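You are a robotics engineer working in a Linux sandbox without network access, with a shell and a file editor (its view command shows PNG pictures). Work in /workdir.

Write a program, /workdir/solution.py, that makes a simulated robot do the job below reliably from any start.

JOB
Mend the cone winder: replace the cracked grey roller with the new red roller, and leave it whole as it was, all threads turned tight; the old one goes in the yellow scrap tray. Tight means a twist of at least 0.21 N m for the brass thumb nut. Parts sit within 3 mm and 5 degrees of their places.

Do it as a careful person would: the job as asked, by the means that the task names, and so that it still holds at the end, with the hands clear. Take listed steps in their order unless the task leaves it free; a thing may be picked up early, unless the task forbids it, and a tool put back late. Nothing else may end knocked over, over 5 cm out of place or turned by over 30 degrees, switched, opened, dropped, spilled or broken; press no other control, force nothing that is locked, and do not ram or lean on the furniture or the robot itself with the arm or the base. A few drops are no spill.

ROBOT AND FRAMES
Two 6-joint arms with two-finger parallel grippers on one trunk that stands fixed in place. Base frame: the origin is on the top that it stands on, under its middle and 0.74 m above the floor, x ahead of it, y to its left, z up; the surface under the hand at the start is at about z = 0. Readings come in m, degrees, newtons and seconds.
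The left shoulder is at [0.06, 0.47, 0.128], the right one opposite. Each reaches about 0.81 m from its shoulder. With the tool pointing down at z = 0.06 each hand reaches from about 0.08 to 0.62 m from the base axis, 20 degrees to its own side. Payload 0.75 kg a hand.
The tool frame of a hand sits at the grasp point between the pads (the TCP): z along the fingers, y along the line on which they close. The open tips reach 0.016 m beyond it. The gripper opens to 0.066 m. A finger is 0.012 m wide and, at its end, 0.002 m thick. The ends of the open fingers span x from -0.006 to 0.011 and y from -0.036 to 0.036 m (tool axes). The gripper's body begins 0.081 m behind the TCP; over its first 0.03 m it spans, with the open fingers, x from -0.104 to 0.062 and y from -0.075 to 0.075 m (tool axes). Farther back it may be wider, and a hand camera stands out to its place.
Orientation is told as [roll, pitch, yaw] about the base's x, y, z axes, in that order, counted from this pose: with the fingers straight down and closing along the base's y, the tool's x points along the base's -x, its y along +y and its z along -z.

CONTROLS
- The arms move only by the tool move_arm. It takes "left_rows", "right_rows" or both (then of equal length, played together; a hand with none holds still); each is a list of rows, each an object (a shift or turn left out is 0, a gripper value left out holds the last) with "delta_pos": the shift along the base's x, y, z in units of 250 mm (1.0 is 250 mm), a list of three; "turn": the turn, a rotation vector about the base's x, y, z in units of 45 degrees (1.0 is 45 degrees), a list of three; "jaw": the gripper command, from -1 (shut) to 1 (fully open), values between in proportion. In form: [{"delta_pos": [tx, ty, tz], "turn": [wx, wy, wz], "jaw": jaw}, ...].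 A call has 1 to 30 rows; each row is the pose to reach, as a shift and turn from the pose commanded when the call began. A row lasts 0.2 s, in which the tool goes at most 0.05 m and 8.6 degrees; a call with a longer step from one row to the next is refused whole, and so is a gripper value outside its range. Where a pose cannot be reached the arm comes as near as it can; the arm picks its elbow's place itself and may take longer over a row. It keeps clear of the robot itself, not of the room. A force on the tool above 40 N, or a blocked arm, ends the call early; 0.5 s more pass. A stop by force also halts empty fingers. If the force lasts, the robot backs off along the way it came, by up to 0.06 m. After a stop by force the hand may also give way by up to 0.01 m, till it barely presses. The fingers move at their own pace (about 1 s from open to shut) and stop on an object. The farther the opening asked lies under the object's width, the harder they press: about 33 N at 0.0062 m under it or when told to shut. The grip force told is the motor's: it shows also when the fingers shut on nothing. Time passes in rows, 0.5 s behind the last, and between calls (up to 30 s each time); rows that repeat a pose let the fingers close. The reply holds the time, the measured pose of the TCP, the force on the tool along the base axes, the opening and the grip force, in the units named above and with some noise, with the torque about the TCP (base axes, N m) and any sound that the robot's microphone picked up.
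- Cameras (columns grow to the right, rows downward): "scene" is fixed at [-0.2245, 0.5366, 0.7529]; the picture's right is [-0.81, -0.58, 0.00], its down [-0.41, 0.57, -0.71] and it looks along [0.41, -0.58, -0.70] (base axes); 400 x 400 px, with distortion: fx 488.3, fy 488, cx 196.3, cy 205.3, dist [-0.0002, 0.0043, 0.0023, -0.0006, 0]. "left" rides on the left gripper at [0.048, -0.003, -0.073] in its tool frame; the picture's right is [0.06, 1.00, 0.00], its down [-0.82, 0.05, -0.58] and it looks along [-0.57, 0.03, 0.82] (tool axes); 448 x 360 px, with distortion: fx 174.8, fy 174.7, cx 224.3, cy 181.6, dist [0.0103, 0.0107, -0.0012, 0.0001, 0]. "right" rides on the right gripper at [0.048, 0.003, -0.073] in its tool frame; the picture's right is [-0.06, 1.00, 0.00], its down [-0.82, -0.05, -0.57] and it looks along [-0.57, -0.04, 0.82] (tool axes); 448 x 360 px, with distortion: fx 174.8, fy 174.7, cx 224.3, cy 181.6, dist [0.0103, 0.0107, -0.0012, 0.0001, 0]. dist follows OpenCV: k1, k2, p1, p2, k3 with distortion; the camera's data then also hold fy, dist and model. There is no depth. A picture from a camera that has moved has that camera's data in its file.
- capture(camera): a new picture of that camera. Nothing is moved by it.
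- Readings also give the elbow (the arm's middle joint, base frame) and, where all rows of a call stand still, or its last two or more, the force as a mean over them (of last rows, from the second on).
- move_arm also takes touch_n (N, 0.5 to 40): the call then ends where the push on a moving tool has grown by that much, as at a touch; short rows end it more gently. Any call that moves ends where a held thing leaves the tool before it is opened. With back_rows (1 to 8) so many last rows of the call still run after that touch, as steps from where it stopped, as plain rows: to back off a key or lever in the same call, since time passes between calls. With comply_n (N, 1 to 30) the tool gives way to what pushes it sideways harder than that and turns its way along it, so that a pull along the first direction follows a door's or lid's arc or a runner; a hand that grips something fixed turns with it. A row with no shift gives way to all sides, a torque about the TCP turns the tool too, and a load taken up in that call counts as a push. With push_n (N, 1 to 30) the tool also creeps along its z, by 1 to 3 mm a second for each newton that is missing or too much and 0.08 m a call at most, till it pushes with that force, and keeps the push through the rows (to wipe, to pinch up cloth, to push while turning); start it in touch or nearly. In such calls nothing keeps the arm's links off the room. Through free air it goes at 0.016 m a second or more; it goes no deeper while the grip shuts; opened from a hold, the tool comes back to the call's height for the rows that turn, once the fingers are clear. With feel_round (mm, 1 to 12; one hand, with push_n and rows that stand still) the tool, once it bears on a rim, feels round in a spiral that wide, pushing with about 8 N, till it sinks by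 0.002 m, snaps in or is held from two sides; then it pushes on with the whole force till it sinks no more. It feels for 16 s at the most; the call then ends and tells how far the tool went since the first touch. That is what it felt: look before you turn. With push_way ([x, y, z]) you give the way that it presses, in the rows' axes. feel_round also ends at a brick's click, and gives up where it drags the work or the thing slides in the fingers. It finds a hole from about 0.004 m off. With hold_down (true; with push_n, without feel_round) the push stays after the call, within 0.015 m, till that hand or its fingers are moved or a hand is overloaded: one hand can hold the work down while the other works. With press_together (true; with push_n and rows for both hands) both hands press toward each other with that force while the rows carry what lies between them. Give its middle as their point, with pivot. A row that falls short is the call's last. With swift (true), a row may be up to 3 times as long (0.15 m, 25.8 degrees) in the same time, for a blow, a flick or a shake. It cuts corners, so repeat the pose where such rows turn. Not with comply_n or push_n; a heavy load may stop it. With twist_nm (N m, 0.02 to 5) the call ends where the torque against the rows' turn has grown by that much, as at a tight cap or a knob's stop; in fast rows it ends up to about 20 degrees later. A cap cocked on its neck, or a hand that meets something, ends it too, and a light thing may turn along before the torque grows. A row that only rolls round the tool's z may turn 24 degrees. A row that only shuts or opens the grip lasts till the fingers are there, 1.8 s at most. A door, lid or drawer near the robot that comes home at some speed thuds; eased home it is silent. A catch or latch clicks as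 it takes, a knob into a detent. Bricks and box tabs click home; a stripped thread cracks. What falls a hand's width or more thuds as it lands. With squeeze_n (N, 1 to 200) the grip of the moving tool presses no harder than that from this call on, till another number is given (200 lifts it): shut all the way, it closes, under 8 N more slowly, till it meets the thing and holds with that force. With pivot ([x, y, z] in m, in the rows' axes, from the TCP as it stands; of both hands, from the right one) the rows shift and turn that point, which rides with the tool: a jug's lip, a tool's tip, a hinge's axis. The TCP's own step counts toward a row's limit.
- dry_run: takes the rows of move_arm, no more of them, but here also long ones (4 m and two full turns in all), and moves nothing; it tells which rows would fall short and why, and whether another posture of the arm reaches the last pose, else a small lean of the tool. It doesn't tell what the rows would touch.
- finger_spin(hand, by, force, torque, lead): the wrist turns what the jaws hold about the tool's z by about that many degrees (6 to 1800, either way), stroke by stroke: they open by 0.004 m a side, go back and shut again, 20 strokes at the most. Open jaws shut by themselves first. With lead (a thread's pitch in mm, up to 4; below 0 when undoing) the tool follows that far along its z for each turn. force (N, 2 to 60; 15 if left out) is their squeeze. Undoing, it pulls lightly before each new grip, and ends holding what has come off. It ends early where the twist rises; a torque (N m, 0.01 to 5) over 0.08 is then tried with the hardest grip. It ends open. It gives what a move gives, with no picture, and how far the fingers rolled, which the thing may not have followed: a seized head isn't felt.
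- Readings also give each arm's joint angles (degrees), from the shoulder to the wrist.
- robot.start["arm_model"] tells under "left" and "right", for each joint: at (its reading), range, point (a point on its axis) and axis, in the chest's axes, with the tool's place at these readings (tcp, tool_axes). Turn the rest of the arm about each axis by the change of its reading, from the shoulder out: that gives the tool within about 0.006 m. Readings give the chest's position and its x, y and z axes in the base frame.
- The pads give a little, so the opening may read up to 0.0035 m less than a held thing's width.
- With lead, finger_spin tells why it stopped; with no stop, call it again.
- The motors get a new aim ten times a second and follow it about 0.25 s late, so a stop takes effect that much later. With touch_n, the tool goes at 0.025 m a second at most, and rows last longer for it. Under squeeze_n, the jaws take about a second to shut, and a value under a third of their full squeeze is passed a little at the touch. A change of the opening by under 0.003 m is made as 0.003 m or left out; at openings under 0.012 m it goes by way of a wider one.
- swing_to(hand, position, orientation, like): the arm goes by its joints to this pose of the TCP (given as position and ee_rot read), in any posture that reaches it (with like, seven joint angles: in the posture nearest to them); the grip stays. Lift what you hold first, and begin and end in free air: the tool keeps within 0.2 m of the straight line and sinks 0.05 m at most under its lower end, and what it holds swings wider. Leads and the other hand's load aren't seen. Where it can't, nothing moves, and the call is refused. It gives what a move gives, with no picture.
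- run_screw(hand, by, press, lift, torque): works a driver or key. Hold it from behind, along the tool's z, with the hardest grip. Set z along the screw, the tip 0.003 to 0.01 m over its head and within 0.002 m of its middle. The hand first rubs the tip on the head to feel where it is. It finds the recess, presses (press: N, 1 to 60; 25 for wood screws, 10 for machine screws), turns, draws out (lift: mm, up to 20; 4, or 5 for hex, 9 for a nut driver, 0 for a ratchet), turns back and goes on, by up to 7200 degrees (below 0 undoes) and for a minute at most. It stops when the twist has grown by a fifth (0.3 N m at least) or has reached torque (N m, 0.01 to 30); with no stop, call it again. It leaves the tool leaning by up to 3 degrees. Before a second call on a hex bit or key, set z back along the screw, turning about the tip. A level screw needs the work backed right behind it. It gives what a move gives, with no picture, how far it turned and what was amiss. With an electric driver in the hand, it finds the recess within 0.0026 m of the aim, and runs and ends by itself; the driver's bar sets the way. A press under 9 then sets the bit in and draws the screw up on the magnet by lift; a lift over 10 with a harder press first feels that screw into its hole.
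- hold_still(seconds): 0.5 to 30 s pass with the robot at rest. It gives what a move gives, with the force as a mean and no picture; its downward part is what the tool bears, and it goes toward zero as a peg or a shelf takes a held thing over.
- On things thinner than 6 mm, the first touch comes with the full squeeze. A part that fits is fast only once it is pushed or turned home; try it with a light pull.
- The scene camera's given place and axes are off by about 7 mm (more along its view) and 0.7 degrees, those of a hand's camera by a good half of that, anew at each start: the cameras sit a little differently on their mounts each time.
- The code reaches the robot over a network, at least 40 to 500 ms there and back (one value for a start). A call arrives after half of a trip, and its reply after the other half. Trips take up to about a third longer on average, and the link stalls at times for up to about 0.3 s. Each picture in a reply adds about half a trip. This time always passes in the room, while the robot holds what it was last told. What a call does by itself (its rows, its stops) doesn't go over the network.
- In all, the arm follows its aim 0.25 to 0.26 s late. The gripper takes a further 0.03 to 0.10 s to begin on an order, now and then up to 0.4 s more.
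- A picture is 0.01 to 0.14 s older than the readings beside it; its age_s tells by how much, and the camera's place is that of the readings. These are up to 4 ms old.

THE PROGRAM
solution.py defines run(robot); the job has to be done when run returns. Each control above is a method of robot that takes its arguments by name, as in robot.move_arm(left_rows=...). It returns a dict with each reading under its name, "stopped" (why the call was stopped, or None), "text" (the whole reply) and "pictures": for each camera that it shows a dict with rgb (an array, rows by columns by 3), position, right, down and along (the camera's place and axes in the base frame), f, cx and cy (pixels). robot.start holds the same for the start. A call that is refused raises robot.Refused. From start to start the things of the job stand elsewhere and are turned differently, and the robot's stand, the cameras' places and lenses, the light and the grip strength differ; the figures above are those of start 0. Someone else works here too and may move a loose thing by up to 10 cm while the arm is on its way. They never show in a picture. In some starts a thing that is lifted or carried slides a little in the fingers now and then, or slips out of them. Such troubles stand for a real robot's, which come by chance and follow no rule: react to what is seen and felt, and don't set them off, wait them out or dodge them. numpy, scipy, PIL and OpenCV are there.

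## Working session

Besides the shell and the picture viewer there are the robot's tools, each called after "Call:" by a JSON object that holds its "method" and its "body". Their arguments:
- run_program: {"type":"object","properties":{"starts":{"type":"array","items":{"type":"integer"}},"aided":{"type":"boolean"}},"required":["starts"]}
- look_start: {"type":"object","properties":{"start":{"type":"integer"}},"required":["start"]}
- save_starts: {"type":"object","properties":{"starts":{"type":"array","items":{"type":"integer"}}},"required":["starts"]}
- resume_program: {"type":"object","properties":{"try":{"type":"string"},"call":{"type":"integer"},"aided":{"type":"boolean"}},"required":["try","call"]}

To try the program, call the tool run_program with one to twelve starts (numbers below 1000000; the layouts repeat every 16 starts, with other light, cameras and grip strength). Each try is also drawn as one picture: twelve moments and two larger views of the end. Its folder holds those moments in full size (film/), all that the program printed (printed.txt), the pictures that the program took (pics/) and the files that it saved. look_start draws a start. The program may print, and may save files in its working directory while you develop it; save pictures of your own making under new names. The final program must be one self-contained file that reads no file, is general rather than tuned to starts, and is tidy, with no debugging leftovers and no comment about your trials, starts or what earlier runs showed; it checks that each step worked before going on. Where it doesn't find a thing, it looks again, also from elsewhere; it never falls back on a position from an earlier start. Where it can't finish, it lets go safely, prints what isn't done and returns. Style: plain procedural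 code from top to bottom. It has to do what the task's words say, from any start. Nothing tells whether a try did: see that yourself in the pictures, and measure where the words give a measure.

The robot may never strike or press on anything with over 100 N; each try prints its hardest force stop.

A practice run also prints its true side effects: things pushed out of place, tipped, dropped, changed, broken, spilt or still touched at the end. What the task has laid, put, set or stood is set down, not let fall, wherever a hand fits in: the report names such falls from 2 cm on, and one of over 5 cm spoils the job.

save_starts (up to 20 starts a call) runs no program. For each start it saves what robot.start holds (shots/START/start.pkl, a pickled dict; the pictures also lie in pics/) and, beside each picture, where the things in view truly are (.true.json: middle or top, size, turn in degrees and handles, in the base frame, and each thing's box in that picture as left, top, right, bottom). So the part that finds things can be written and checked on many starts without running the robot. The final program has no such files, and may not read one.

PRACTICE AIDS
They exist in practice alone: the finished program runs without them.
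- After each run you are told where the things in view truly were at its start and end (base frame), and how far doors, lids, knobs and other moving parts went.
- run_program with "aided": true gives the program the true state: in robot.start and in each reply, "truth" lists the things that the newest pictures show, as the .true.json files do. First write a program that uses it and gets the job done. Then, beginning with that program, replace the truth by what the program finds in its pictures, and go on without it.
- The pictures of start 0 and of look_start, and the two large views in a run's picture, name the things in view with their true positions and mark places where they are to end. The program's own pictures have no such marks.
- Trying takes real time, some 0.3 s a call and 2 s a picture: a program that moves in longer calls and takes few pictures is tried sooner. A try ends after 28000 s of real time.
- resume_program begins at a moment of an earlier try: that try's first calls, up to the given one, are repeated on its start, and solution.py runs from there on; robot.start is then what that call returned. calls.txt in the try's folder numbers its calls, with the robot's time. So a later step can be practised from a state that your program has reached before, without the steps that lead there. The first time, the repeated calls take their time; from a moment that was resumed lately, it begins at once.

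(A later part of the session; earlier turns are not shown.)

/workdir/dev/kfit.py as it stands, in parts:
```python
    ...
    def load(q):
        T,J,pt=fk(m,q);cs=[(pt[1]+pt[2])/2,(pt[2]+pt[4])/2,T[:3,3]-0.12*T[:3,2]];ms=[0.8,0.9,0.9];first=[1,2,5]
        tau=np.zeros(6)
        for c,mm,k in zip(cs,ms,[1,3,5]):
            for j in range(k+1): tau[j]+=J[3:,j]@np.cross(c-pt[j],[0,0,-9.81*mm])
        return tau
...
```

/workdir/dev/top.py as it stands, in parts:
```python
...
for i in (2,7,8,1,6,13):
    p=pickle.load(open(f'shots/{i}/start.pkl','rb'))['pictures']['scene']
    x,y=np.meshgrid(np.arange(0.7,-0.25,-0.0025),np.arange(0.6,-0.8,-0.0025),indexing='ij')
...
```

View /workdir/pics/m.png

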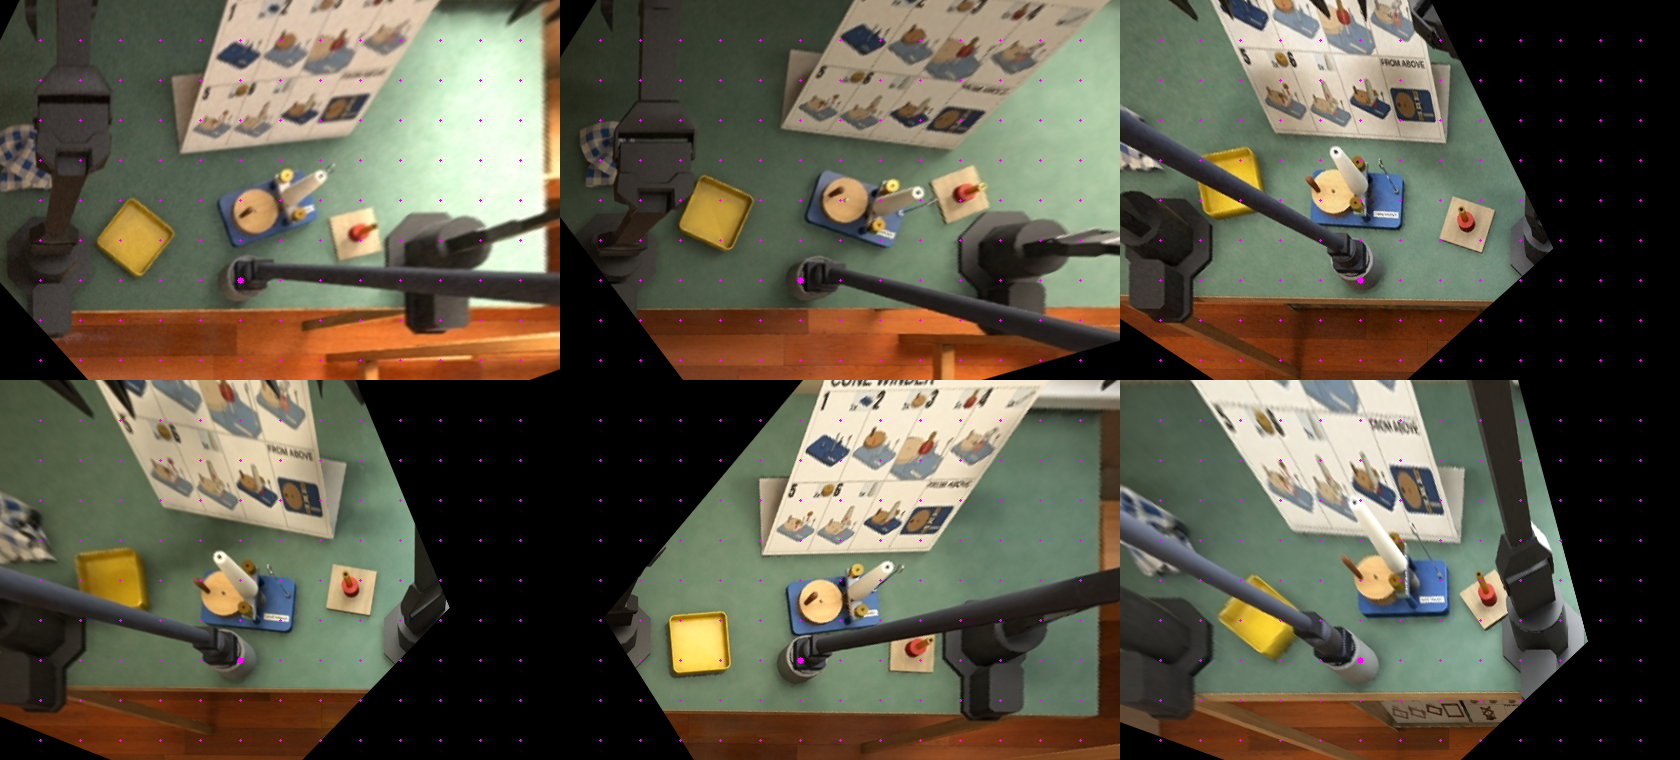

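```bash
cd /workdir; mkdir -p src; cat > src/a_geom.py <<'EOF'
"""Mend the cone winder: swap the cracked grey roller for the new red one."""
from types import SimpleNamespace

import cv2
import numpy as np
from scipy.ndimage import gaussian_filter1d
from scipy.spatial.transform import Rotation

MM = 1e-3
DEG = np.pi / 180


# ---------------------------------------------------------------- poses

def frame(rot=None, pos=(0, 0, 0)):
    pose = np.eye(4)
    if rot is not None:
        pose[:3, :3] = rot
    pose[:3, 3] = pos
    return pose


def turn(vector):
    return cv2.Rodrigues(np.array(vector, float))[0]


def shift(x, y, z):
    return frame(pos=(x, y, z))


def twist(six):
    return frame(turn(six[3:]), six[:3])


def flat(x, y, yaw=0.0, z=0.0):
    """The pose of a thing that stands upright."""
    return frame(turn([0, 0, yaw]), (x, y, z))


def down(yaw, lean=0.0):
    """The pose of a tool that points down, its tips leaning away from its camera."""
    return frame(turn([0, 0, yaw]) @ turn([0, -lean, 0]) @ np.diag([-1.0, 1.0, -1.0]))


def inverse(pose):
    return frame(pose[:3, :3].T, -pose[:3, :3].T @ pose[:3, 3])


def apply(pose, points):
    return np.asarray(points) @ pose[:3, :3].T + pose[:3, 3]


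def gap(a, b):
    """The shift and the turn from pose a to pose b, in their common axes."""
    return np.r_[b[:3, 3] - a[:3, 3], Rotation.from_matrix(b[:3, :3] @ a[:3, :3].T).as_rotvec()]


def moved(pose, six):
    return frame(turn(six[3:]) @ pose[:3, :3], pose[:3, 3] + six[:3])


def raised(pose, height):
    return shift(0, 0, height) @ pose


def yaw_of(pose):
    return np.arctan2(-pose[0, 1], pose[1, 1])


def wrap(angle, period=2 * np.pi):
    return (angle + period / 2) % period - period / 2


def squared_up(axes):
    u, _, vt = np.linalg.svd(np.array(axes, float).T)
    return u @ vt


def solve(residuals, start, sigma, mean=None, soft=None, rounds=4):
    """Robust Gauss-Newton with a Gaussian prior; gives the values and their information matrix."""
    x = np.array(start, float)
    sigma = np.asarray(sigma, float)
    mean = np.zeros(len(x)) if mean is None else mean
    for _ in range(rounds):
        r = residuals(x)
        jac = np.array([(residuals(x + 1e-6 * e) - r) / 1e-6 for e in np.eye(len(x))]).T
        step = np.zeros(len(x))
        for _ in range(3):
            weight = np.ones(len(r)) if soft is None else 1 / (1 + ((r + jac @ step) / soft) ** 2)
            info = jac.T @ (jac * weight[:, None])
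            step = -np.linalg.solve(info + np.diag(sigma ** -2), jac.T @ (weight * r) + (x - mean) / sigma ** 2)
        x += step
    return x, info


EOF
cat > src/b_arm.py <<'EOF'
# ---------------------------------------------------------------- arms

JOINTS = [0, 1, 3, 4, 5, 6]                                    # the third reading is no joint
FRICTION = np.array([0.12, 0.75, 0.45, 0.08, 0.22, 0.12]) * DEG  # how far a joint trails its command
SAG = np.array([0, 0.06, 0.06, 0, 0, 0]) * DEG                 # per N m of weight, seen by the motors
OPEN = 0.066

# An arm's calibration: camera mount (6), joint zeros (6), unread flex per N m (6).
CAL_MEAN = np.r_[np.zeros(12), np.array([0, 0.05, 0.05, 0.3, 0.3, 0]) * DEG]
CAL_SIGMA = np.r_[[4 * MM] * 3, [0.4 * DEG] * 3, [2.5 * DEG] * 6,
                  np.array([0.001, 0.04, 0.04, 0.4, 0.4, 0.001]) * DEG]


def read_pose(reply, name):
    rot = Rotation.from_euler("xyz", reply[name + "_ee_rot"], degrees=True).as_matrix()
    return frame(rot, reply[name + "_position"]) @ down(0)


def camera_pose(picture):
    return frame(squared_up([picture["right"], picture["down"], picture["along"]]), picture["position"])


def make_arm(robot, name):
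    start = robot.start
    model = start["arm_model"][name]
    chest = frame(squared_up(start["chest axes"]), start["chest position"])
    axes = np.array(model["axis"])[JOINTS] @ chest[:3, :3].T
    arm = SimpleNamespace(
        robot=robot, name=name, zero=np.array(model["at"])[JOINTS] * DEG,
        axes=axes / np.linalg.norm(axes, axis=1)[:, None], points=apply(chest, np.array(model["point"])[JOINTS]),
        home=chest @ frame(squared_up(model["tool_axes"]), model["tcp"]),
        mount=inverse(read_pose(start, name)) @ camera_pose(start["pictures"][name]),
        cal=CAL_MEAN.copy(), play=np.zeros(6), jaw=1.0, held=None, grip=None)
    take_reply(arm, start)
    return arm


def forward(arm, q):
    """The tool's pose, the Jacobian and the joints' places at these joint angles."""
    pose, axes, points = np.eye(4), [], []
    for axis, point, angle in zip(arm.axes, arm.points, q - arm.zero):
        axes.append(pose[:3, :3] @ axis)
        points.append(apply(pose, point))
        rot = turn(axis * angle)
        pose = pose @ frame(rot, point - rot @ point)
    pose = pose @ arm.home
    axes, points = np.array(axes), np.array(points)
    return pose, np.vstack([np.cross(axes, pose[:3, 3] - points).T, axes.T]), points


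def backward(arm, pose, q):
    """Joint angles near q that reach the pose, or come as near as they can."""
    for _ in range(25):
        now, jac, _ = forward(arm, q)
        miss = gap(now, pose)
        if np.abs(miss).max() < 2e-5:
            break
        step = np.linalg.solve(jac.T @ jac + 1e-6 * np.eye(6), jac.T @ miss)
        q = q + step * min(1, 0.3 / np.abs(step).max())
    return q


def weight_torque(arm, q):
    pose, jac, points = forward(arm, q)
    masses = [(2, 0.8, (points[1] + points[2]) / 2), (4, 0.9, (points[2] + points[4]) / 2),
              (6, 0.9, apply(pose, [0, 0, -0.12]))]
    torque = np.zeros(6)
    for count, mass, centre in masses:
        lever = np.cross(centre - points[:count], [0, 0, -9.81 * mass])
        torque[:count] += (jac[3:, :count].T * lever).sum(1)
    return torque


def bend(cal, torque):
    """How far the true joint angles lie from the motors' readings."""
    return cal[6:12] + cal[12:18] * torque


def true_pose(arm, q):
    return forward(arm, q + bend(arm.cal, weight_torque(arm, q)))[0]


def true_mount(arm, cal):
    return moved(arm.mount, cal[:6])


def take_reply(arm, reply):
    name = arm.name
    arm.reply = reply
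    arm.q = backward(arm, read_pose(reply, name), np.array(reply[name + "_joint angles"])[JOINTS] * DEG)
    arm.pose = true_pose(arm, arm.q)
    arm.width = reply[name + "_gripper_width"]
    arm.force = np.array(reply[name + "_contact_force"])


def command_pose(arm, q, play):
    return forward(arm, q + play - SAG * weight_torque(arm, q))[0]


def send(arm, path, plays, pressing=False, **options):
    """Runs a path of joint angles, each commanded that far ahead of its joint as plays tell."""
    before = arm.q
    origin = command_pose(arm, arm.q, arm.play)
    rows = []
    for q, play in zip(path, plays):
        step = gap(origin, command_pose(arm, q, play))
        rows.append({"delta_pos": list(step[:3] / 0.25), "turn": list(step[3:] / (45 * DEG)), "jaw": arm.jaw})
    take_reply(arm, arm.robot.move_arm(**{arm.name + "_rows": rows}, **options))
    arm.play = path[-1] + plays[-1] - arm.q
    if arm.reply["stopped"]:
        arm.play = FRICTION * np.clip((arm.q - before) / FRICTION, -0.5, 0.5)
    elif not pressing:
        arm.play = np.clip(arm.play, -FRICTION, FRICTION)
    return not arm.reply["stopped"]


def follow(arm, poses, **options):
    """Runs through these true poses, leading each joint by its friction."""
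    path, plays = [], []
    q, play = arm.q, np.clip(arm.play, -FRICTION, FRICTION)
    for pose in poses:
        offset = bend(arm.cal, weight_torque(arm, q))
        ahead = backward(arm, pose, q + offset) - offset
        play = np.clip(play + 12 * (ahead - q), -FRICTION, FRICTION)
        q = ahead
        path.append(q)
        plays.append(play)
    return send(arm, path, plays, **options)


def travel(arm, goal, pace=0.03, **options):
    """A straight move that starts and ends gently; pace is its longest row."""
    way = gap(arm.pose, goal)
    length = max(np.linalg.norm(way[:3]) / pace, np.linalg.norm(way[3:]) / (6 * DEG))
    count = int(np.ceil(1.5 * length)) + 2
    if count > 30:
        return travel(arm, moved(arm.pose, way / 2), pace, **options) and travel(arm, goal, pace, **options)
    t = np.arange(1, count + 1) / count
    return follow(arm, [moved(arm.pose, way * u) for u in t * t * (3 - 2 * t)], **options)


def creep(arm, goal, pace=1.2 * MM, **options):
    """A slow, even, straight move."""
    way = gap(arm.pose, goal)
    count = int(np.clip(np.linalg.norm(way[:3]) / pace + 1, 3, 30))
    return follow(arm, [moved(arm.pose, way * k / count) for k in range(1, count + 1)], **options)


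def settle(arm, goal, within=0.4 * MM, height=1.2 * MM, tries=8):
    """Nudges the tool onto a nearby pose, sparing the stiff-going shoulder."""
    allowed = np.array([within, within, height, 0.5 * DEG, 0.5 * DEG, 0.4 * DEG])
    for _ in range(tries):
        miss = gap(arm.pose, goal) / allowed
        if max(np.hypot(*miss[:2]), *np.abs(miss[2:])) < 1:
            return True
        jac = forward(arm, arm.q)[1] / allowed[:, None]
        spare = np.diag((np.array([3, 0.12, 1, 1, 1, 3]) * DEG) ** -2)
        step = np.linalg.solve(jac.T @ jac + spare, jac.T @ miss)
        play = np.clip(arm.play + 25 * step, -FRICTION, FRICTION)
        count = int(np.clip(np.linalg.norm(miss[:3] * allowed[:3]) / (2 * MM), 2, 12))
        parts = [min(1, k / count) for k in range(1, count + 2)]
        if not send(arm, [arm.q + step * u for u in parts], [arm.play + (play - arm.play) * u for u in parts]):
            break
    return False


def set_jaw(arm, width, **options):
    arm.jaw = float(np.clip(2 * width / OPEN - 1, -1, 1))
    take_reply(arm, arm.robot.move_arm(**{arm.name + "_rows": [{"jaw": arm.jaw}]}, **options))


def capture(arm):
    """A picture from the hand's camera, with the arm's state at that moment."""
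    picture = arm.robot.capture(camera=arm.name)["pictures"][arm.name]
    q = backward(arm, camera_pose(picture) @ inverse(arm.mount), arm.q)
    view = SimpleNamespace(picture=picture, image=picture["rgb"].astype(np.float32), q=q,
                           torque=weight_torque(arm, q), width=arm.width)
    aim_view(arm, view)
    return view


def aim_view(arm, view):
    view.tool = forward(arm, view.q + bend(arm.cal, view.torque))[0]
    view.camera = view.tool @ true_mount(arm, arm.cal)


EOF
cat > src/c_see.py <<'EOF'
# ---------------------------------------------------------------- outlines in pictures

def project(view, camera, points):
    pic = view.picture
    local = (np.asarray(points) - camera[:3, 3]) @ camera[:3, :3]
    depth = np.maximum(local[..., 2], MM)
    x, y = np.clip(local[..., 0] / depth, -3, 3), np.clip(local[..., 1] / depth, -3, 3)
    k1, k2, p1, p2, k3 = pic["dist"]
    r = x * x + y * y
    gain = 1 + r * (k1 + r * (k2 + r * k3))
    return np.stack([pic["cx"] + pic["f"] * (x * gain + 2 * p1 * x * y + p2 * (r + 2 * x * x)),
                     pic["cy"] + pic["fy"] * (y * gain + p1 * (r + 2 * y * y) + 2 * p2 * x * y)], -1)


def sample(image, pixels, outside=None):
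    pixels = pixels.astype(np.float32)
    border = cv2.BORDER_REPLICATE if outside is None else cv2.BORDER_CONSTANT
    return cv2.remap(image, pixels[..., 0], pixels[..., 1], cv2.INTER_LINEAR, borderMode=border,
                     borderValue=outside or 0)


def profiles(view, pixels, normals, steps):
    """The colours along each normal, averaged a little along the edge."""
    along = normals[:, ::-1] * [1, -1]
    line = steps[None, :, None] * normals[:, None]
    return sum(sample(view.image, (pixels + side * along)[:, None] + line) for side in (-1, 0, 1)) / 3


def find_edges(view, pixels, normals, tone, reach):
    """How far along each outward normal the tone ends, and how sharply."""
    steps = np.arange(-reach - 3, reach + 3.01, 0.5)
    slope = 2 * gaussian_filter1d(np.log(profiles(view, pixels, normals, steps) + 12), 1.6, axis=1, order=1,
                                  mode="nearest")
    if tone == ANY:
        slope = np.linalg.norm(slope - 0.6 * slope.mean(2, keepdims=True), axis=2)
    else:
        slope = -slope @ np.array(tone)
    best = np.argmax(slope * np.exp(-0.5 * (steps / (1.2 * reach)) ** 2) * (np.abs(steps) <= reach), axis=1)
    offset, strength = steps[best], slope[np.arange(len(best)), best]
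    for _ in range(2):
        colours = profiles(view, pixels + offset[:, None] * normals, normals, np.arange(-2.5, 2.51, 0.5))
        outer = colours[:, -2:].mean(1)
        contrast = colours[:, :2].mean(1) - outer
        cover = ((colours[:, 2:-2] - outer[:, None]) * contrast[:, None]).sum((1, 2))
        offset = offset + np.clip(0.5 * cover / ((contrast ** 2).sum(1) + 1e-6) - 1.75, -0.6, 0.6)
    return offset, strength


def segments(body, eye):
    """The pairs of corners that make up a convex body's outline from this eye."""
    low, high = body.low, body.high
    n = len(low)
    i = np.arange(n)
    j = (i + 1) % n
    up = high.mean(0) - low.mean(0)
    side = (np.cross(low[j] - low, high - low) * (eye - low)).sum(1) > 0
    top, bottom = up @ (eye - high[0]) > 0, up @ (eye - low[0]) < 0
    kinds = {"t": np.c_[i + n, j + n][side != top], "b": np.c_[i, j][side != bottom],
             "s": np.c_[j, j + n][side != side[j]]}
    return np.vstack([kinds[kind] for kind in body.edges])


def outline(view, camera, body):
    """Evenly spread points of the body's outline, their pixels and outward normals."""
    corners = np.vstack([body.low, body.high])
    seen = project(view, camera, corners)
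    pairs = segments(body, camera[:3, 3])
    lengths = np.clip(np.linalg.norm(seen[pairs[:, 1]] - seen[pairs[:, 0]], axis=1), 1e-6, 500)
    ends = np.r_[0, np.cumsum(lengths)]
    marks = np.arange(1.25, ends[-1], 2.5)
    k = np.searchsorted(ends, marks) - 1
    a, b = corners[pairs[k, 0]], corners[pairs[k, 1]]
    points = a + (b - a) * ((marks - ends[k]) / lengths[k])[:, None]
    pixels, normals = edge_normals(view, camera, points, b - a)
    inward = ((pixels - project(view, camera, corners.mean(0))) * normals).sum(1) < 0
    normals[inward] *= -1
    return points, pixels, normals


def edge_normals(view, camera, points, tangents):
    pixels = project(view, camera, points)
    normals = (project(view, camera, points + 1e-4 * tangents) - pixels)[:, ::-1] * [-1, 1]
    return pixels, normals / (np.linalg.norm(normals, axis=1)[:, None] + 1e-12)


def cover(mask, view, camera, corners, margin=2):
    hull = cv2.convexHull(np.round(project(view, camera, corners)).astype(np.int32))
    cv2.fillConvexPoly(mask, hull, 1)
    if margin:
        cv2.polylines(mask, [hull], True, 1, 2 * margin + 1)


def hidden(view, things=(), margin=2):
    """The pixels that the fingers, the picture's rim and these (bodies, pose) pairs hide."""
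    mask = np.ones(view.image.shape[:2], np.uint8)
    mask[3:-3, 3:-3] = 0
    if view.tool is not None:
        for corners in finger_hulls(view.width):
            cover(mask, view, view.camera, apply(view.tool, corners), margin)
    for bodies, pose in things:
        for body in bodies:
            cover(mask, view, view.camera, apply(pose, np.vstack([body.low, body.high])), margin)
    return mask


def is_free(mask, pixels):
    index = np.clip(np.round(pixels).astype(int), 0, [mask.shape[1] - 1, mask.shape[0] - 1])
    return mask[index[..., 1], index[..., 0]] == 0


def match_edges(view, bodies, pose, mask, reach):
    """Pairs the visible outlines of the bodies, listed front to back, with edges of the picture."""
    camera = inverse(pose) @ view.camera
    mask = mask.copy()
    found = [np.zeros((0, 8))]
    for body in bodies:
        if body.tone is not None and reach <= body.reach:
            points, pixels, normals = outline(view, camera, body)
            free = is_free(mask, pixels)
            if free.any():
                points, pixels, normals = points[free], pixels[free], normals[free]
                offset, strength = find_edges(view, pixels, normals, body.tone, reach)
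                found.append(np.c_[points, pixels + offset[:, None] * normals, normals, strength > 0.025])
        if body.hides:
            cover(mask, view, camera, np.vstack([body.low, body.high]))
    found = np.vstack(found)
    return found[found[:, 7] > 0, :7], len(found)


def edge_misses(view, camera, found):
    return ((project(view, camera, found[:, :3]) - found[:, 3:5]) * found[:, 5:7]).sum(1)


def fit(view, bodies, guess, sigma, mask, reaches=(8, 5, 3, 2), start=None):
    """Fits a thing's pose to the picture; sigma tells how far it may lie from the guess, in its own axes."""
    x = np.zeros(6) if start is None else gap(np.eye(4), inverse(guess) @ start)
    info, good, count = np.zeros((6, 6)), 0, 0
    for reach in reaches:
        found, count = match_edges(view, bodies, guess @ twist(x), mask, reach)
        if len(found) < 8:
            return SimpleNamespace(pose=guess, info=np.zeros((6, 6)), share=0.0, count=0)
        noise = max(1.0, reach / 2)

        def misses(y):
            return edge_misses(view, inverse(guess @ twist(y)) @ view.camera, found) / noise

        x, info = solve(misses, x, sigma, soft=0.45, rounds=2)
        good = int((np.abs(misses(x)) * noise < 0.7).sum())
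    return SimpleNamespace(pose=guess @ twist(x), info=info, share=good / count, count=good)


def tones(view):
    """Maps from -1 to 1 of how well each pixel fits the colours of the job."""
    if not hasattr(view, "tones"):
        red, green, blue = np.log(cv2.GaussianBlur(view.image, (0, 0), 0.7) + 10).transpose(2, 0, 1)

        def above(value, level, span):
            return np.clip((value - level) / span, -1, 1)

        view.tones = {
            "blue": np.minimum(above(blue - green, 0.06, 0.08), above(blue - red, 0.22, 0.1)),
            "wood": np.minimum(above(red - green, 0.04, 0.05), above(red - blue, 0.15, 0.1)),
            "table": np.minimum(above(green - red, 0.03, 0.04), above(green - blue, -0.06, 0.05)),
            "red": np.minimum(above(red - green, 0.55, 0.15), above(blue - green, -0.4, 0.1)),
            "yellow": np.minimum(above(green - blue, 0.45, 0.15), above(green - red, -0.5, 0.1)),
        }
    return view.tones


def top_view(view, tone, mask, xs, ys, height):
    """A tone's map laid out on a level plane; 0 where the plane isn't seen."""
    grid = np.stack(np.meshgrid(xs, ys, [height], indexing="ij"), -1)[:, :, 0]
    return sample(tones(view)[tone] * (mask == 0), project(view, view.camera, grid), 0)


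EOF
cat > src/d_model.py <<'EOF'
# ---------------------------------------------------------------- shapes, in mm
# The winder's frame lies on the table under the roller's pin, its x toward the yarn guide, its y along the bar.

ANY = "any"
BLUE = (0.0, -1.0, 1.0)
WARM = (0.7, 0.0, -0.7)
RED = (0.7, -0.7, 0.0)
DARK = (-0.3, -0.3, -0.3)


def body(low, high, tone=None, edges="tbs", reach=99, hides=True):
    """A convex body between two rings of corners; one without a tone only hides what lies behind it."""
    return SimpleNamespace(low=low * MM, high=high * MM, tone=tone, edges=edges, reach=reach, hides=hides)


def cone(x, y, r0, z0, r1, z1, *args, **kwargs):
    angle = np.arange(36) * 10 * DEG
    rings = [np.c_[x + r * np.cos(angle), y + r * np.sin(angle), z + 0 * angle] for r, z in ((r0, z0), (r1, z1))]
    return body(*rings, *args, **kwargs)


def slab(x0, x1, y0, y1, z0, z1, round_by, *args, **kwargs):
    r = round_by
    corners = []
    for k, centre in enumerate([(x1 - r, y1 - r), (x0 + r, y1 - r), (x0 + r, y0 + r), (x1 - r, y0 + r)]):
        angle = (k + np.linspace(0, 1, 7 if r > 3 else 2)) * np.pi / 2
        corners.append(centre + r * np.c_[np.cos(angle), np.sin(angle)])
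    corners = np.vstack(corners)
    return body(*[np.c_[corners, np.full(len(corners), z)] for z in (z0, z1)], *args, **kwargs)


def placed(bodies, pose, **changes):
    return [SimpleNamespace(**{**vars(b), "low": apply(pose, b.low), "high": apply(pose, b.high), **changes})
            for b in bodies]


CORE = [cone(0, 0, 4.3, 84.8, 4.3, 84.85, DARK, reach=5), cone(0, 0, 23.15, 0, 13.0, 84.85, ANY, "bs", reach=5),
        cone(0, 0, 15, 70, 14, 85)]
NUT = [cone(0, 0, 13.6, 1, 13.6, 15, WARM, "ts", reach=5)]
BAR = [slab(-12.5, 12.5, -61, 61, -0.3, 8.1, 0.5, ANY, reach=3)]
ROLLER = [cone(0, 0, 8, 18, 8, 48), cone(0, 0, 20, 0, 20, 18)]
GUIDE = [slab(69, 73, 11, 33, 82, 103, 1), cone(71, 22, 2, 19, 2, 85), cone(71, 22, 6, 14, 6, 19)]
PINS = [cone(0, 0, 4, 18, 4, 90), cone(0, 47, 3, 40, 3, 60), cone(0, -47, 3, 40, 3, 60)]
BASE = [cone(0, 47, 9, 14, 9, 40), cone(0, -47, 9, 14, 9, 40), cone(-110, 0, 7, 32, 7, 68),
        cone(-72.8, 0, 52.35, 27.5, 52.35, 31.9, WARM),
        slab(16.2, 77.05, -42.3, -27.95, 13.69, 13.7, 0.1, WARM, hides=False),
        slab(-137.05, 82.4, -64.65, 64.65, 2.5, 13.7, 16, BLUE)]

# Each part's shape and the place of its foot in the winder's frame, from the top of the stack down.
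PARTS = {
    "core": (CORE, shift(0, 0, 0.056)),
    "far nut": (NUT, shift(0, 0.047, 0.048)),
    "near nut": (NUT, shift(0, -0.047, 0.048)),
    "bar": (BAR, shift(0, 0, 0.040)),
    "roller": (ROLLER, shift(0, 0, 0.018)),
}

# A finger's gripping face: x of its two long edges at the tip, how they spread behind it, and the tip's z.
FINGER = SimpleNamespace(far=-5.0 * MM, near=5.7 * MM, spread=0.303, tip=17.5 * MM, back=0.7 * MM, taper=0.06)


def winder_bodies(fitted):
    bodies = list(GUIDE)
    for name, (shape, seat) in PARTS.items():
        if name in fitted:
            bodies += placed(shape, seat)
    return bodies + PINS + BASE


def finger_hulls(width):
    def section(side, z, x0, x1, thick):
        return [[x, side * (width / 2 + y * MM), z * MM] for x in (x0 * MM, x1 * MM) for y in (0, thick)]

    hulls = []
    for side in (-1, 1):
        hulls.append(np.array(section(side, 17.5, -5, 6, 3) + section(side, -50, -26, 27, 33)))
        hulls.append(np.array(section(side, -45, -24, 33, 36) + section(side, -66, -45, 33, 36)))
    return hulls


def finger_edges(width):
    """Points on the edges of both gripping faces, and the edges' directions."""
    f = FINGER
    points, tangents = [], []
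    for side in (-1, 1):
        far, near = np.linspace(3, 58, 22) * MM, np.linspace(3, 38, 16) * MM
        across = f.far + (f.near - f.far) * np.linspace(0.2, 0.8, 6)
        for x, behind, tangent in [(f.far - f.spread * far, far, [-f.spread, 0, -1]),
                                   (f.near + f.spread * near, near, [-f.spread, 0, 1]),
                                   (across, 0 * across, [-1, 0, 0])]:
            points.append(np.c_[x, side * (width / 2 + f.back + f.taper * behind), f.tip - behind])
            tangents.append(np.tile(side * np.array(tangent), (len(x), 1)))
    return np.vstack(points), np.vstack(tangents)


EOF
cat > src/e_cal.py <<'EOF'
# ---------------------------------------------------------------- calibration

def fit_fingers(arm, views):
    """Finds where the camera sits on the hand from the fingers' edges; gives that and its information."""
    steps = np.arange(-13, 13.1, 1.0) * MM
    grid = np.stack(np.meshgrid(steps, steps, steps), -1).reshape(-1, 3)
    score = -0.02 * (grid ** 2).sum(1) / (8 * MM) ** 2
    for view in views:
        points, tangents = finger_edges(view.width)
        normals = edge_normals(view, arm.mount, points, tangents)[1]
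        light = cv2.GaussianBlur(np.log(view.image.mean(2) + 20), (0, 0), 1.2)
        pixels = project(view, arm.mount, points[None] - grid[:, None])
        slope = sum(sample(cv2.Sobel(light, -1, 1 - k, k), pixels) * normals[:, k] for k in (0, 1))
        score += np.clip(slope / 0.4, -0.3, 1).mean(1) / len(views)
    x = np.r_[grid[score.argmax()], 0, 0, 0]
    for reach in (3, 2, 2):
        founds = []
        for view in views:
            points, tangents = finger_edges(view.width)
            pixels, normals = edge_normals(view, moved(arm.mount, x), points, tangents)
            offset, strength = find_edges(view, pixels, normals, DARK, reach)
            keep = (strength > 0.06) & (np.abs(pixels - [224, 180]) < [218, 174]).all(1)
            founds.append(np.c_[points, pixels + offset[:, None] * normals, normals][keep])

        def misses(y):
            each = [edge_misses(v, moved(arm.mount, y), found) for v, found in zip(views, founds)]
            return np.concatenate(each) / np.sqrt(len(views))

        x, info = solve(misses, x, CAL_SIGMA[:6], soft=0.4 / np.sqrt(len(views)), rounds=2)
    return x, info


def winder_pattern(yaw, cell):
    """What the plate and the wheel look like from above, round the roller's pin."""
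    steps = np.arange(-0.18, 0.1801, cell)
    gx, gy = np.meshgrid(steps, steps, indexing="ij")
    x, y = np.cos(yaw) * gx + np.sin(yaw) * gy, np.cos(yaw) * gy - np.sin(yaw) * gx
    outside = np.maximum(np.abs(x + 0.028) - 0.11, np.abs(y) - 0.065)
    wheel = np.hypot(x + 0.073, y) < 0.052
    plate = (outside < 0) & ~wheel & (np.abs(x) > 0.013)
    rim = (outside > 0.004) & (outside < 0.025)
    blue = plate / plate.sum() - 0.5 * rim / rim.sum() - 0.5 * wheel / wheel.sum()
    return blue.astype(np.float32), (0.5 * (wheel / wheel.sum() - plate / plate.sum())).astype(np.float32)


def spot_winder(view, mask):
    """The winder's rough pose from the colours of one picture, and a score of up to 3."""
    cell = 0.004
    xs, ys = np.arange(-0.2, 0.6, cell), np.arange(-0.65, 0.5, cell)
    blue, wood = top_view(view, "blue", mask, xs, ys, 0.014), top_view(view, "wood", mask, xs, ys, 0.032)
    best = (-9, None)
    for yaw in np.arange(-180, 180, 5) * DEG:
        patterns = winder_pattern(yaw, cell)
        score = sum(cv2.matchTemplate(m, p, cv2.TM_CCORR) for m, p in zip((blue, wood), patterns))
        i, j = np.unravel_index(score.argmax(), score.shape)
        if score[i, j] > best[0]:
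            best = (score[i, j], flat(xs[i] + 0.18, ys[j] + 0.18, yaw))
    return best[1], best[0]


def lock_winder(view, fitted, things=()):
    """Finds the winder anywhere in the picture and fits it, allowing for an ill-known camera."""
    mask = hidden(view, things, 6)
    rough, score = spot_winder(view, mask)
    if score < 0.9:
        return None
    loose = [0.02, 0.02, 0.015, 4 * DEG, 4 * DEG, 6 * DEG]
    found = fit(view, winder_bodies(fitted), rough, loose, mask, (14, 10, 7, 5, 3, 2, 2))
    return found if found.share > 0.55 and found.count > 80 else None


def calibrate(arm, views, fits, fingers):
    """Solves for the arm's calibration from sightings of the winder; gives the winder's pose and each misfit."""
    slack = np.diag(np.r_[[0.4 * MM] * 3, [0.12 * DEG] * 3] ** 2)
    sights = []
    for view, found in zip(views, fits):
        seen = inverse(view.camera) @ found.pose
        spread = np.linalg.inv(found.info + np.eye(6)) + slack
        sights.append((view, seen, np.linalg.cholesky(np.linalg.inv(spread)).T))
    mount, mount_info = fingers
    mount_root = np.linalg.cholesky(np.linalg.inv(
        np.linalg.inv(mount_info + np.eye(6)) + np.diag(np.r_[[0.3 * MM] * 3, [0.1 * DEG] * 3] ** 2))).T

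    def misses(x):
        out = [mount_root @ (x[:6] - mount)]
        for view, seen, root in sights:
            camera = forward(arm, view.q + bend(x, view.torque))[0] @ true_mount(arm, x)
            out.append(root @ gap(np.eye(4), inverse(flat(*x[18:])) @ camera @ seen))
        return np.concatenate(out)

    rough = [*fits[-1].pose[:2, 3], yaw_of(fits[-1].pose)]
    x = np.r_[mount, arm.cal[6:], rough]
    sigma, mean = np.r_[CAL_SIGMA, 1, 1, 1], np.r_[CAL_MEAN, rough]
    x = solve(misses, x, sigma, mean, rounds=2)[0]
    x = solve(misses, x, sigma, mean, soft=3, rounds=2)[0]
    arm.cal = x[:18]
    arm.pose = true_pose(arm, arm.q)
    return flat(*x[18:]), np.linalg.norm(misses(x).reshape(-1, 6), axis=1)


EOF
cat > dev/hooks.py <<'EOF'


# ======== development hooks (not part of the final program)
import pickle as _pickle, time as _time, traceback as _tb
_LOG=[];_FITS=[]
class _Proxy:
    def __init__(s,r): s._r=r;s.start=r.start;s.Refused=r.Refused
    def __getattr__(s,n):
        f=getattr(s._r,n)
        def g(**k):
            try: r=f(**k)
            except s._r.Refused as e:
                print('REFUSED',n,e);_LOG.append((n,k,e.args));raise
            _LOG.append((n,k,r))
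            extra=[l for l in r['text'].split('\n') if l and not l.startswith(('clock','left_','right_','chest','taken')) and 'joints allow' not in l]
            if (r.get('stopped') or extra) and n!='dry_run': print('   [%d %s t=%s]'%(len(_LOG),n,r.get('clock')),'stopped=',r.get('stopped'),' | '.join(extra))
            return r
        return g
np.set_printoptions(precision=2,suppress=True,linewidth=200)
def fmt(e): return '%s %s'%(np.round(e[:3]*1e3,1),np.round(e[3:]/DEG,2))
_fit=fit
def fit(view,bodies,guess,sigma,mask,*a,**k):
    f=_fit(view,bodies,guess,sigma,mask,*a,**k)
    found,_=match_edges(view,bodies,f.pose,mask,2)
    cam=inverse(f.pose)@view.camera
    n=[i+1 for i,l in enumerate(_LOG) if l[0]=='capture' and any(p is view.picture for p in l[2]['pictures'].values())]
    _FITS.append(dict(call=n[0] if n else 0,uv=project(view,cam,found[:,:3]),miss=edge_misses(view,cam,found),share=f.share,count=f.count,pose=f.pose,guess=guess,camera=view.camera,tool=view.tool,width=view.width,nb=len(bodies)))
    if _VERBOSE: print('      fit call %s nb %d share %.2f n %d  d %s'%(n,len(bodies),f.share,f.count,fmt(gap(np.eye(4),inverse(guess)@f.pose))))
    return f
_VERBOSE=True
_run=run
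def run(robot):
    t=_time.process_time()
    try: _run(_Proxy(robot))
    except Exception: _tb.print_exc(file=__import__('sys').stdout)
    finally:
        _pickle.dump((robot.start,_LOG,_FITS),open('log.pkl','wb'));print('cpu',round(_time.process_time()-t,1),'calls',len(_LOG),'pics',sum(l[0]=='capture' for l in _LOG))
EOF
cat > dev/x1.py <<'EOF'
def survey(arm, fitted, winder):
    views, fits = [], []
    for x, y, z, yaw, lean, w in [(0.06, 0, 0.19, 180, -12, .066), (0.10, 0, 0.125, 180, 0, .05), (0.11, 0, 0.075, 180, 0, .066), (0.09, 0.03, 0.175, 215, 0, .04), (0.02, 0.0, 0.18, 135, 0, .066),
                               (-0.02, 0.0, 0.185, 90, 0, .05), (0.0, 0.0, 0.185, 65, -15, .066), (0.05, 0, 0.22, 150, 10, .033)]:
        arm.jaw = 2 * w / OPEN - 1
        goal = winder @ shift(x, y, z) @ down(yaw * DEG, lean * DEG)
        if goal[2, 3] > arm.pose[2, 3] + 0.03 and arm.pose[2,3]<0.17: travel(arm, raised(arm.pose, goal[2, 3] - arm.pose[2, 3]))
        travel(arm, goal)
        print('travel miss', fmt(gap(arm.pose, goal)))
        view = capture(arm)
        k = max(1, 4 - len(views))
        f = fit(view, winder_bodies(fitted), winder, [0.003*k]*3+[1*DEG*k]*3, hidden(view, margin=3), (14, 9, 5, 3, 2, 2))
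        views.append(view); fits.append(f)
        fingers = fit_fingers(arm, views) if len(views) in (1, 4, 8) else fingers
        winder, mis = calibrate(arm, views, fits, fingers)
        print('fingers', fmt(fingers[0]), 'cal', fmt(arm.cal[:6]), arm.cal[6:]/DEG, winder[:2,3]*1e3, yaw_of(winder)/DEG, mis)
    return winder

def run(robot):
    left, right = make_arm(robot, "left"), make_arm(robot, "right")
    travel(left, shift(0.25, 0.33, 0.28) @ down(-30 * DEG))
    travel(right, shift(0.2, -0.2, 0.26) @ down(0))
    travel(right, shift(0.18, -0.15, 0.25) @ down(90 * DEG, -10 * DEG))
    fitted = set(PARTS)
    view = capture(right)
    print(spot_winder(view, hidden(view, (), 6))[1])
    f = lock_winder(view, fitted)
    winder = flat(*f.pose[:2, 3], yaw_of(f.pose))
    winder = survey(right, fitted, winder)
    arm = right
    goal = winder @ shift(0, 0, 0.18) @ down(180 * DEG)
    travel(arm, goal); print(fmt(gap(arm.pose, goal)))
    for k in range(6):
        g = moved(goal, np.r_[np.random.uniform(-3, 3, 3) * MM, 0, 0, 0]); n = len(_LOG)
        print(settle(arm, g), len(_LOG) - n, fmt(gap(arm.pose, g)))
    set_jaw(arm, 0.056)
    settle(arm, goal)
    view = capture(arm)
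    f = fit(view, winder_bodies(fitted), winder, [0.003,0.003,0.0007,0.2*DEG,0.2*DEG,DEG], hidden(view), (5, 3, 2))
    goal = f.pose @ shift(0, 0, 0.118) @ down(180 * DEG)
    travel(arm, raised(goal, 0.015)); print(fmt(gap(arm.pose, raised(goal, 0.015))))
    creep(arm, goal); print(fmt(gap(arm.pose, goal)))
    n = len(_LOG); print(settle(arm, goal), len(_LOG) - n, fmt(gap(arm.pose, goal)))
    capture(arm)
    set_jaw(arm, 0, squeeze_n=20); print(arm.width, arm.reply['right_grasp_force'], fmt(gap(arm.pose, goal)), arm.force)
    capture(arm)
    for k in range(1, 5):
        g = raised(goal, 0.008 * k); creep(arm, g); print(fmt(gap(arm.pose, g)), arm.force, arm.width)
    travel(arm, raised(goal, 0.07)); capture(arm)
    travel(arm, winder @ shift(0.06, 0, 0.20) @ down(180 * DEG)); capture(arm)
    travel(arm, shift(0.33, -0.5, 0.2) @ down(0))
    goal = shift(0.33, -0.5, 0.062) @ down(0)
    travel(arm, raised(goal, 0.012)); capture(arm)
    for k in range(4):
        g = raised(goal, 0.008 - 0.004 * k); creep(arm, g, pressing=True); print(fmt(gap(arm.pose, g)), arm.force, arm.width)
    set_jaw(arm, 0.06)
    travel(arm, raised(goal, 0.07)); capture(arm)
    travel(arm, raised(goal, 0.13))
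    travel(arm, winder @ shift(0.06, 0, 0.18) @ down(180 * DEG))
    for x, y, z, yaw in [(0.03, 0, 0.12, 180), (0, 0.047, 0.10, 180), (0, -0.047, 0.10, 180), (0, -0.047, 0.10, 135), (0, -0.047, 0.10, 90), (0, 0, 0.12, 90)]:
        travel(arm, winder @ shift(x, y, max(z, 0.125)) @ down(yaw * DEG))
        travel(arm, winder @ shift(x, y, z) @ down(yaw * DEG)); view = capture(arm)
        fit(view, winder_bodies(fitted - {'core'}), winder, [0.003,0.003,0.0007,0.2*DEG,0.2*DEG,DEG], hidden(view), (5, 3, 2))
        travel(arm, winder @ shift(x, y, max(z, 0.125)) @ down(yaw * DEG))
EOF
cat > mk.sh <<'EOF'
#!/bin/bash
cat src/[a-e]_*.py "$@" dev/hooks.py > solution.py && python3 -m py_compile solution.py
EOF
chmod +x mk.sh; ./mk.sh dev/x1.py
cat > dev/off1.py <<'EOF'
import sys,pickle,time;sys.path.insert(0,'.')
from solution import *
for i in range(16):
    st=pickle.load(open(f'shots/{i}/start.pkl','rb'));p=st['pictures']['scene']
    v=SimpleNamespace(picture=p,image=p['rgb'].astype(np.float32),tool=None,camera=camera_pose(p))
    t=time.time();W,s=spot_winder(v,hidden(v));T=[x for x in __import__('json').load(open(f'shots/{i}/pics/000_scene.true.json'))['things'] if x['name']=='bridge bar'][0]
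    print(i,'%.2f'%s,(W[:2,3]-T['centre'][:2])*1e3,round(yaw_of(W)/DEG-T['yaw']),round(time.time()-t,2))
EOF
python3 dev/off1.py
```

```text
0 1.67 [  7. -16.] -1 0.15
1 1.97 [0. 6.] 0 0.14
2 1.36 [44. 98.] 86 0.13
3 1.36 [68. 62.] 93 0.13
4 1.67 [10.  6.] -2 0.13
5 1.25 [-61. 139.] 185 0.13
6 1.61 [-21.   6.] -8 0.13
7 1.35 [-12.  -9.] -11 0.13
8 2.09 [23. -6.] -3 0.14
9 2.06 [10. 10.] 0 0.14
10 2.11 [-2.  5.] -4 0.13
11 0.99 [47. 99.] 88 0.13
12 1.89 [-7. -5.] 2 0.13
13 2.11 [-20.  -1.] -1 0.13
14 1.57 [-5. 16.] -6 0.13
15 1.34 [-14. -11.] -9 0.13
```

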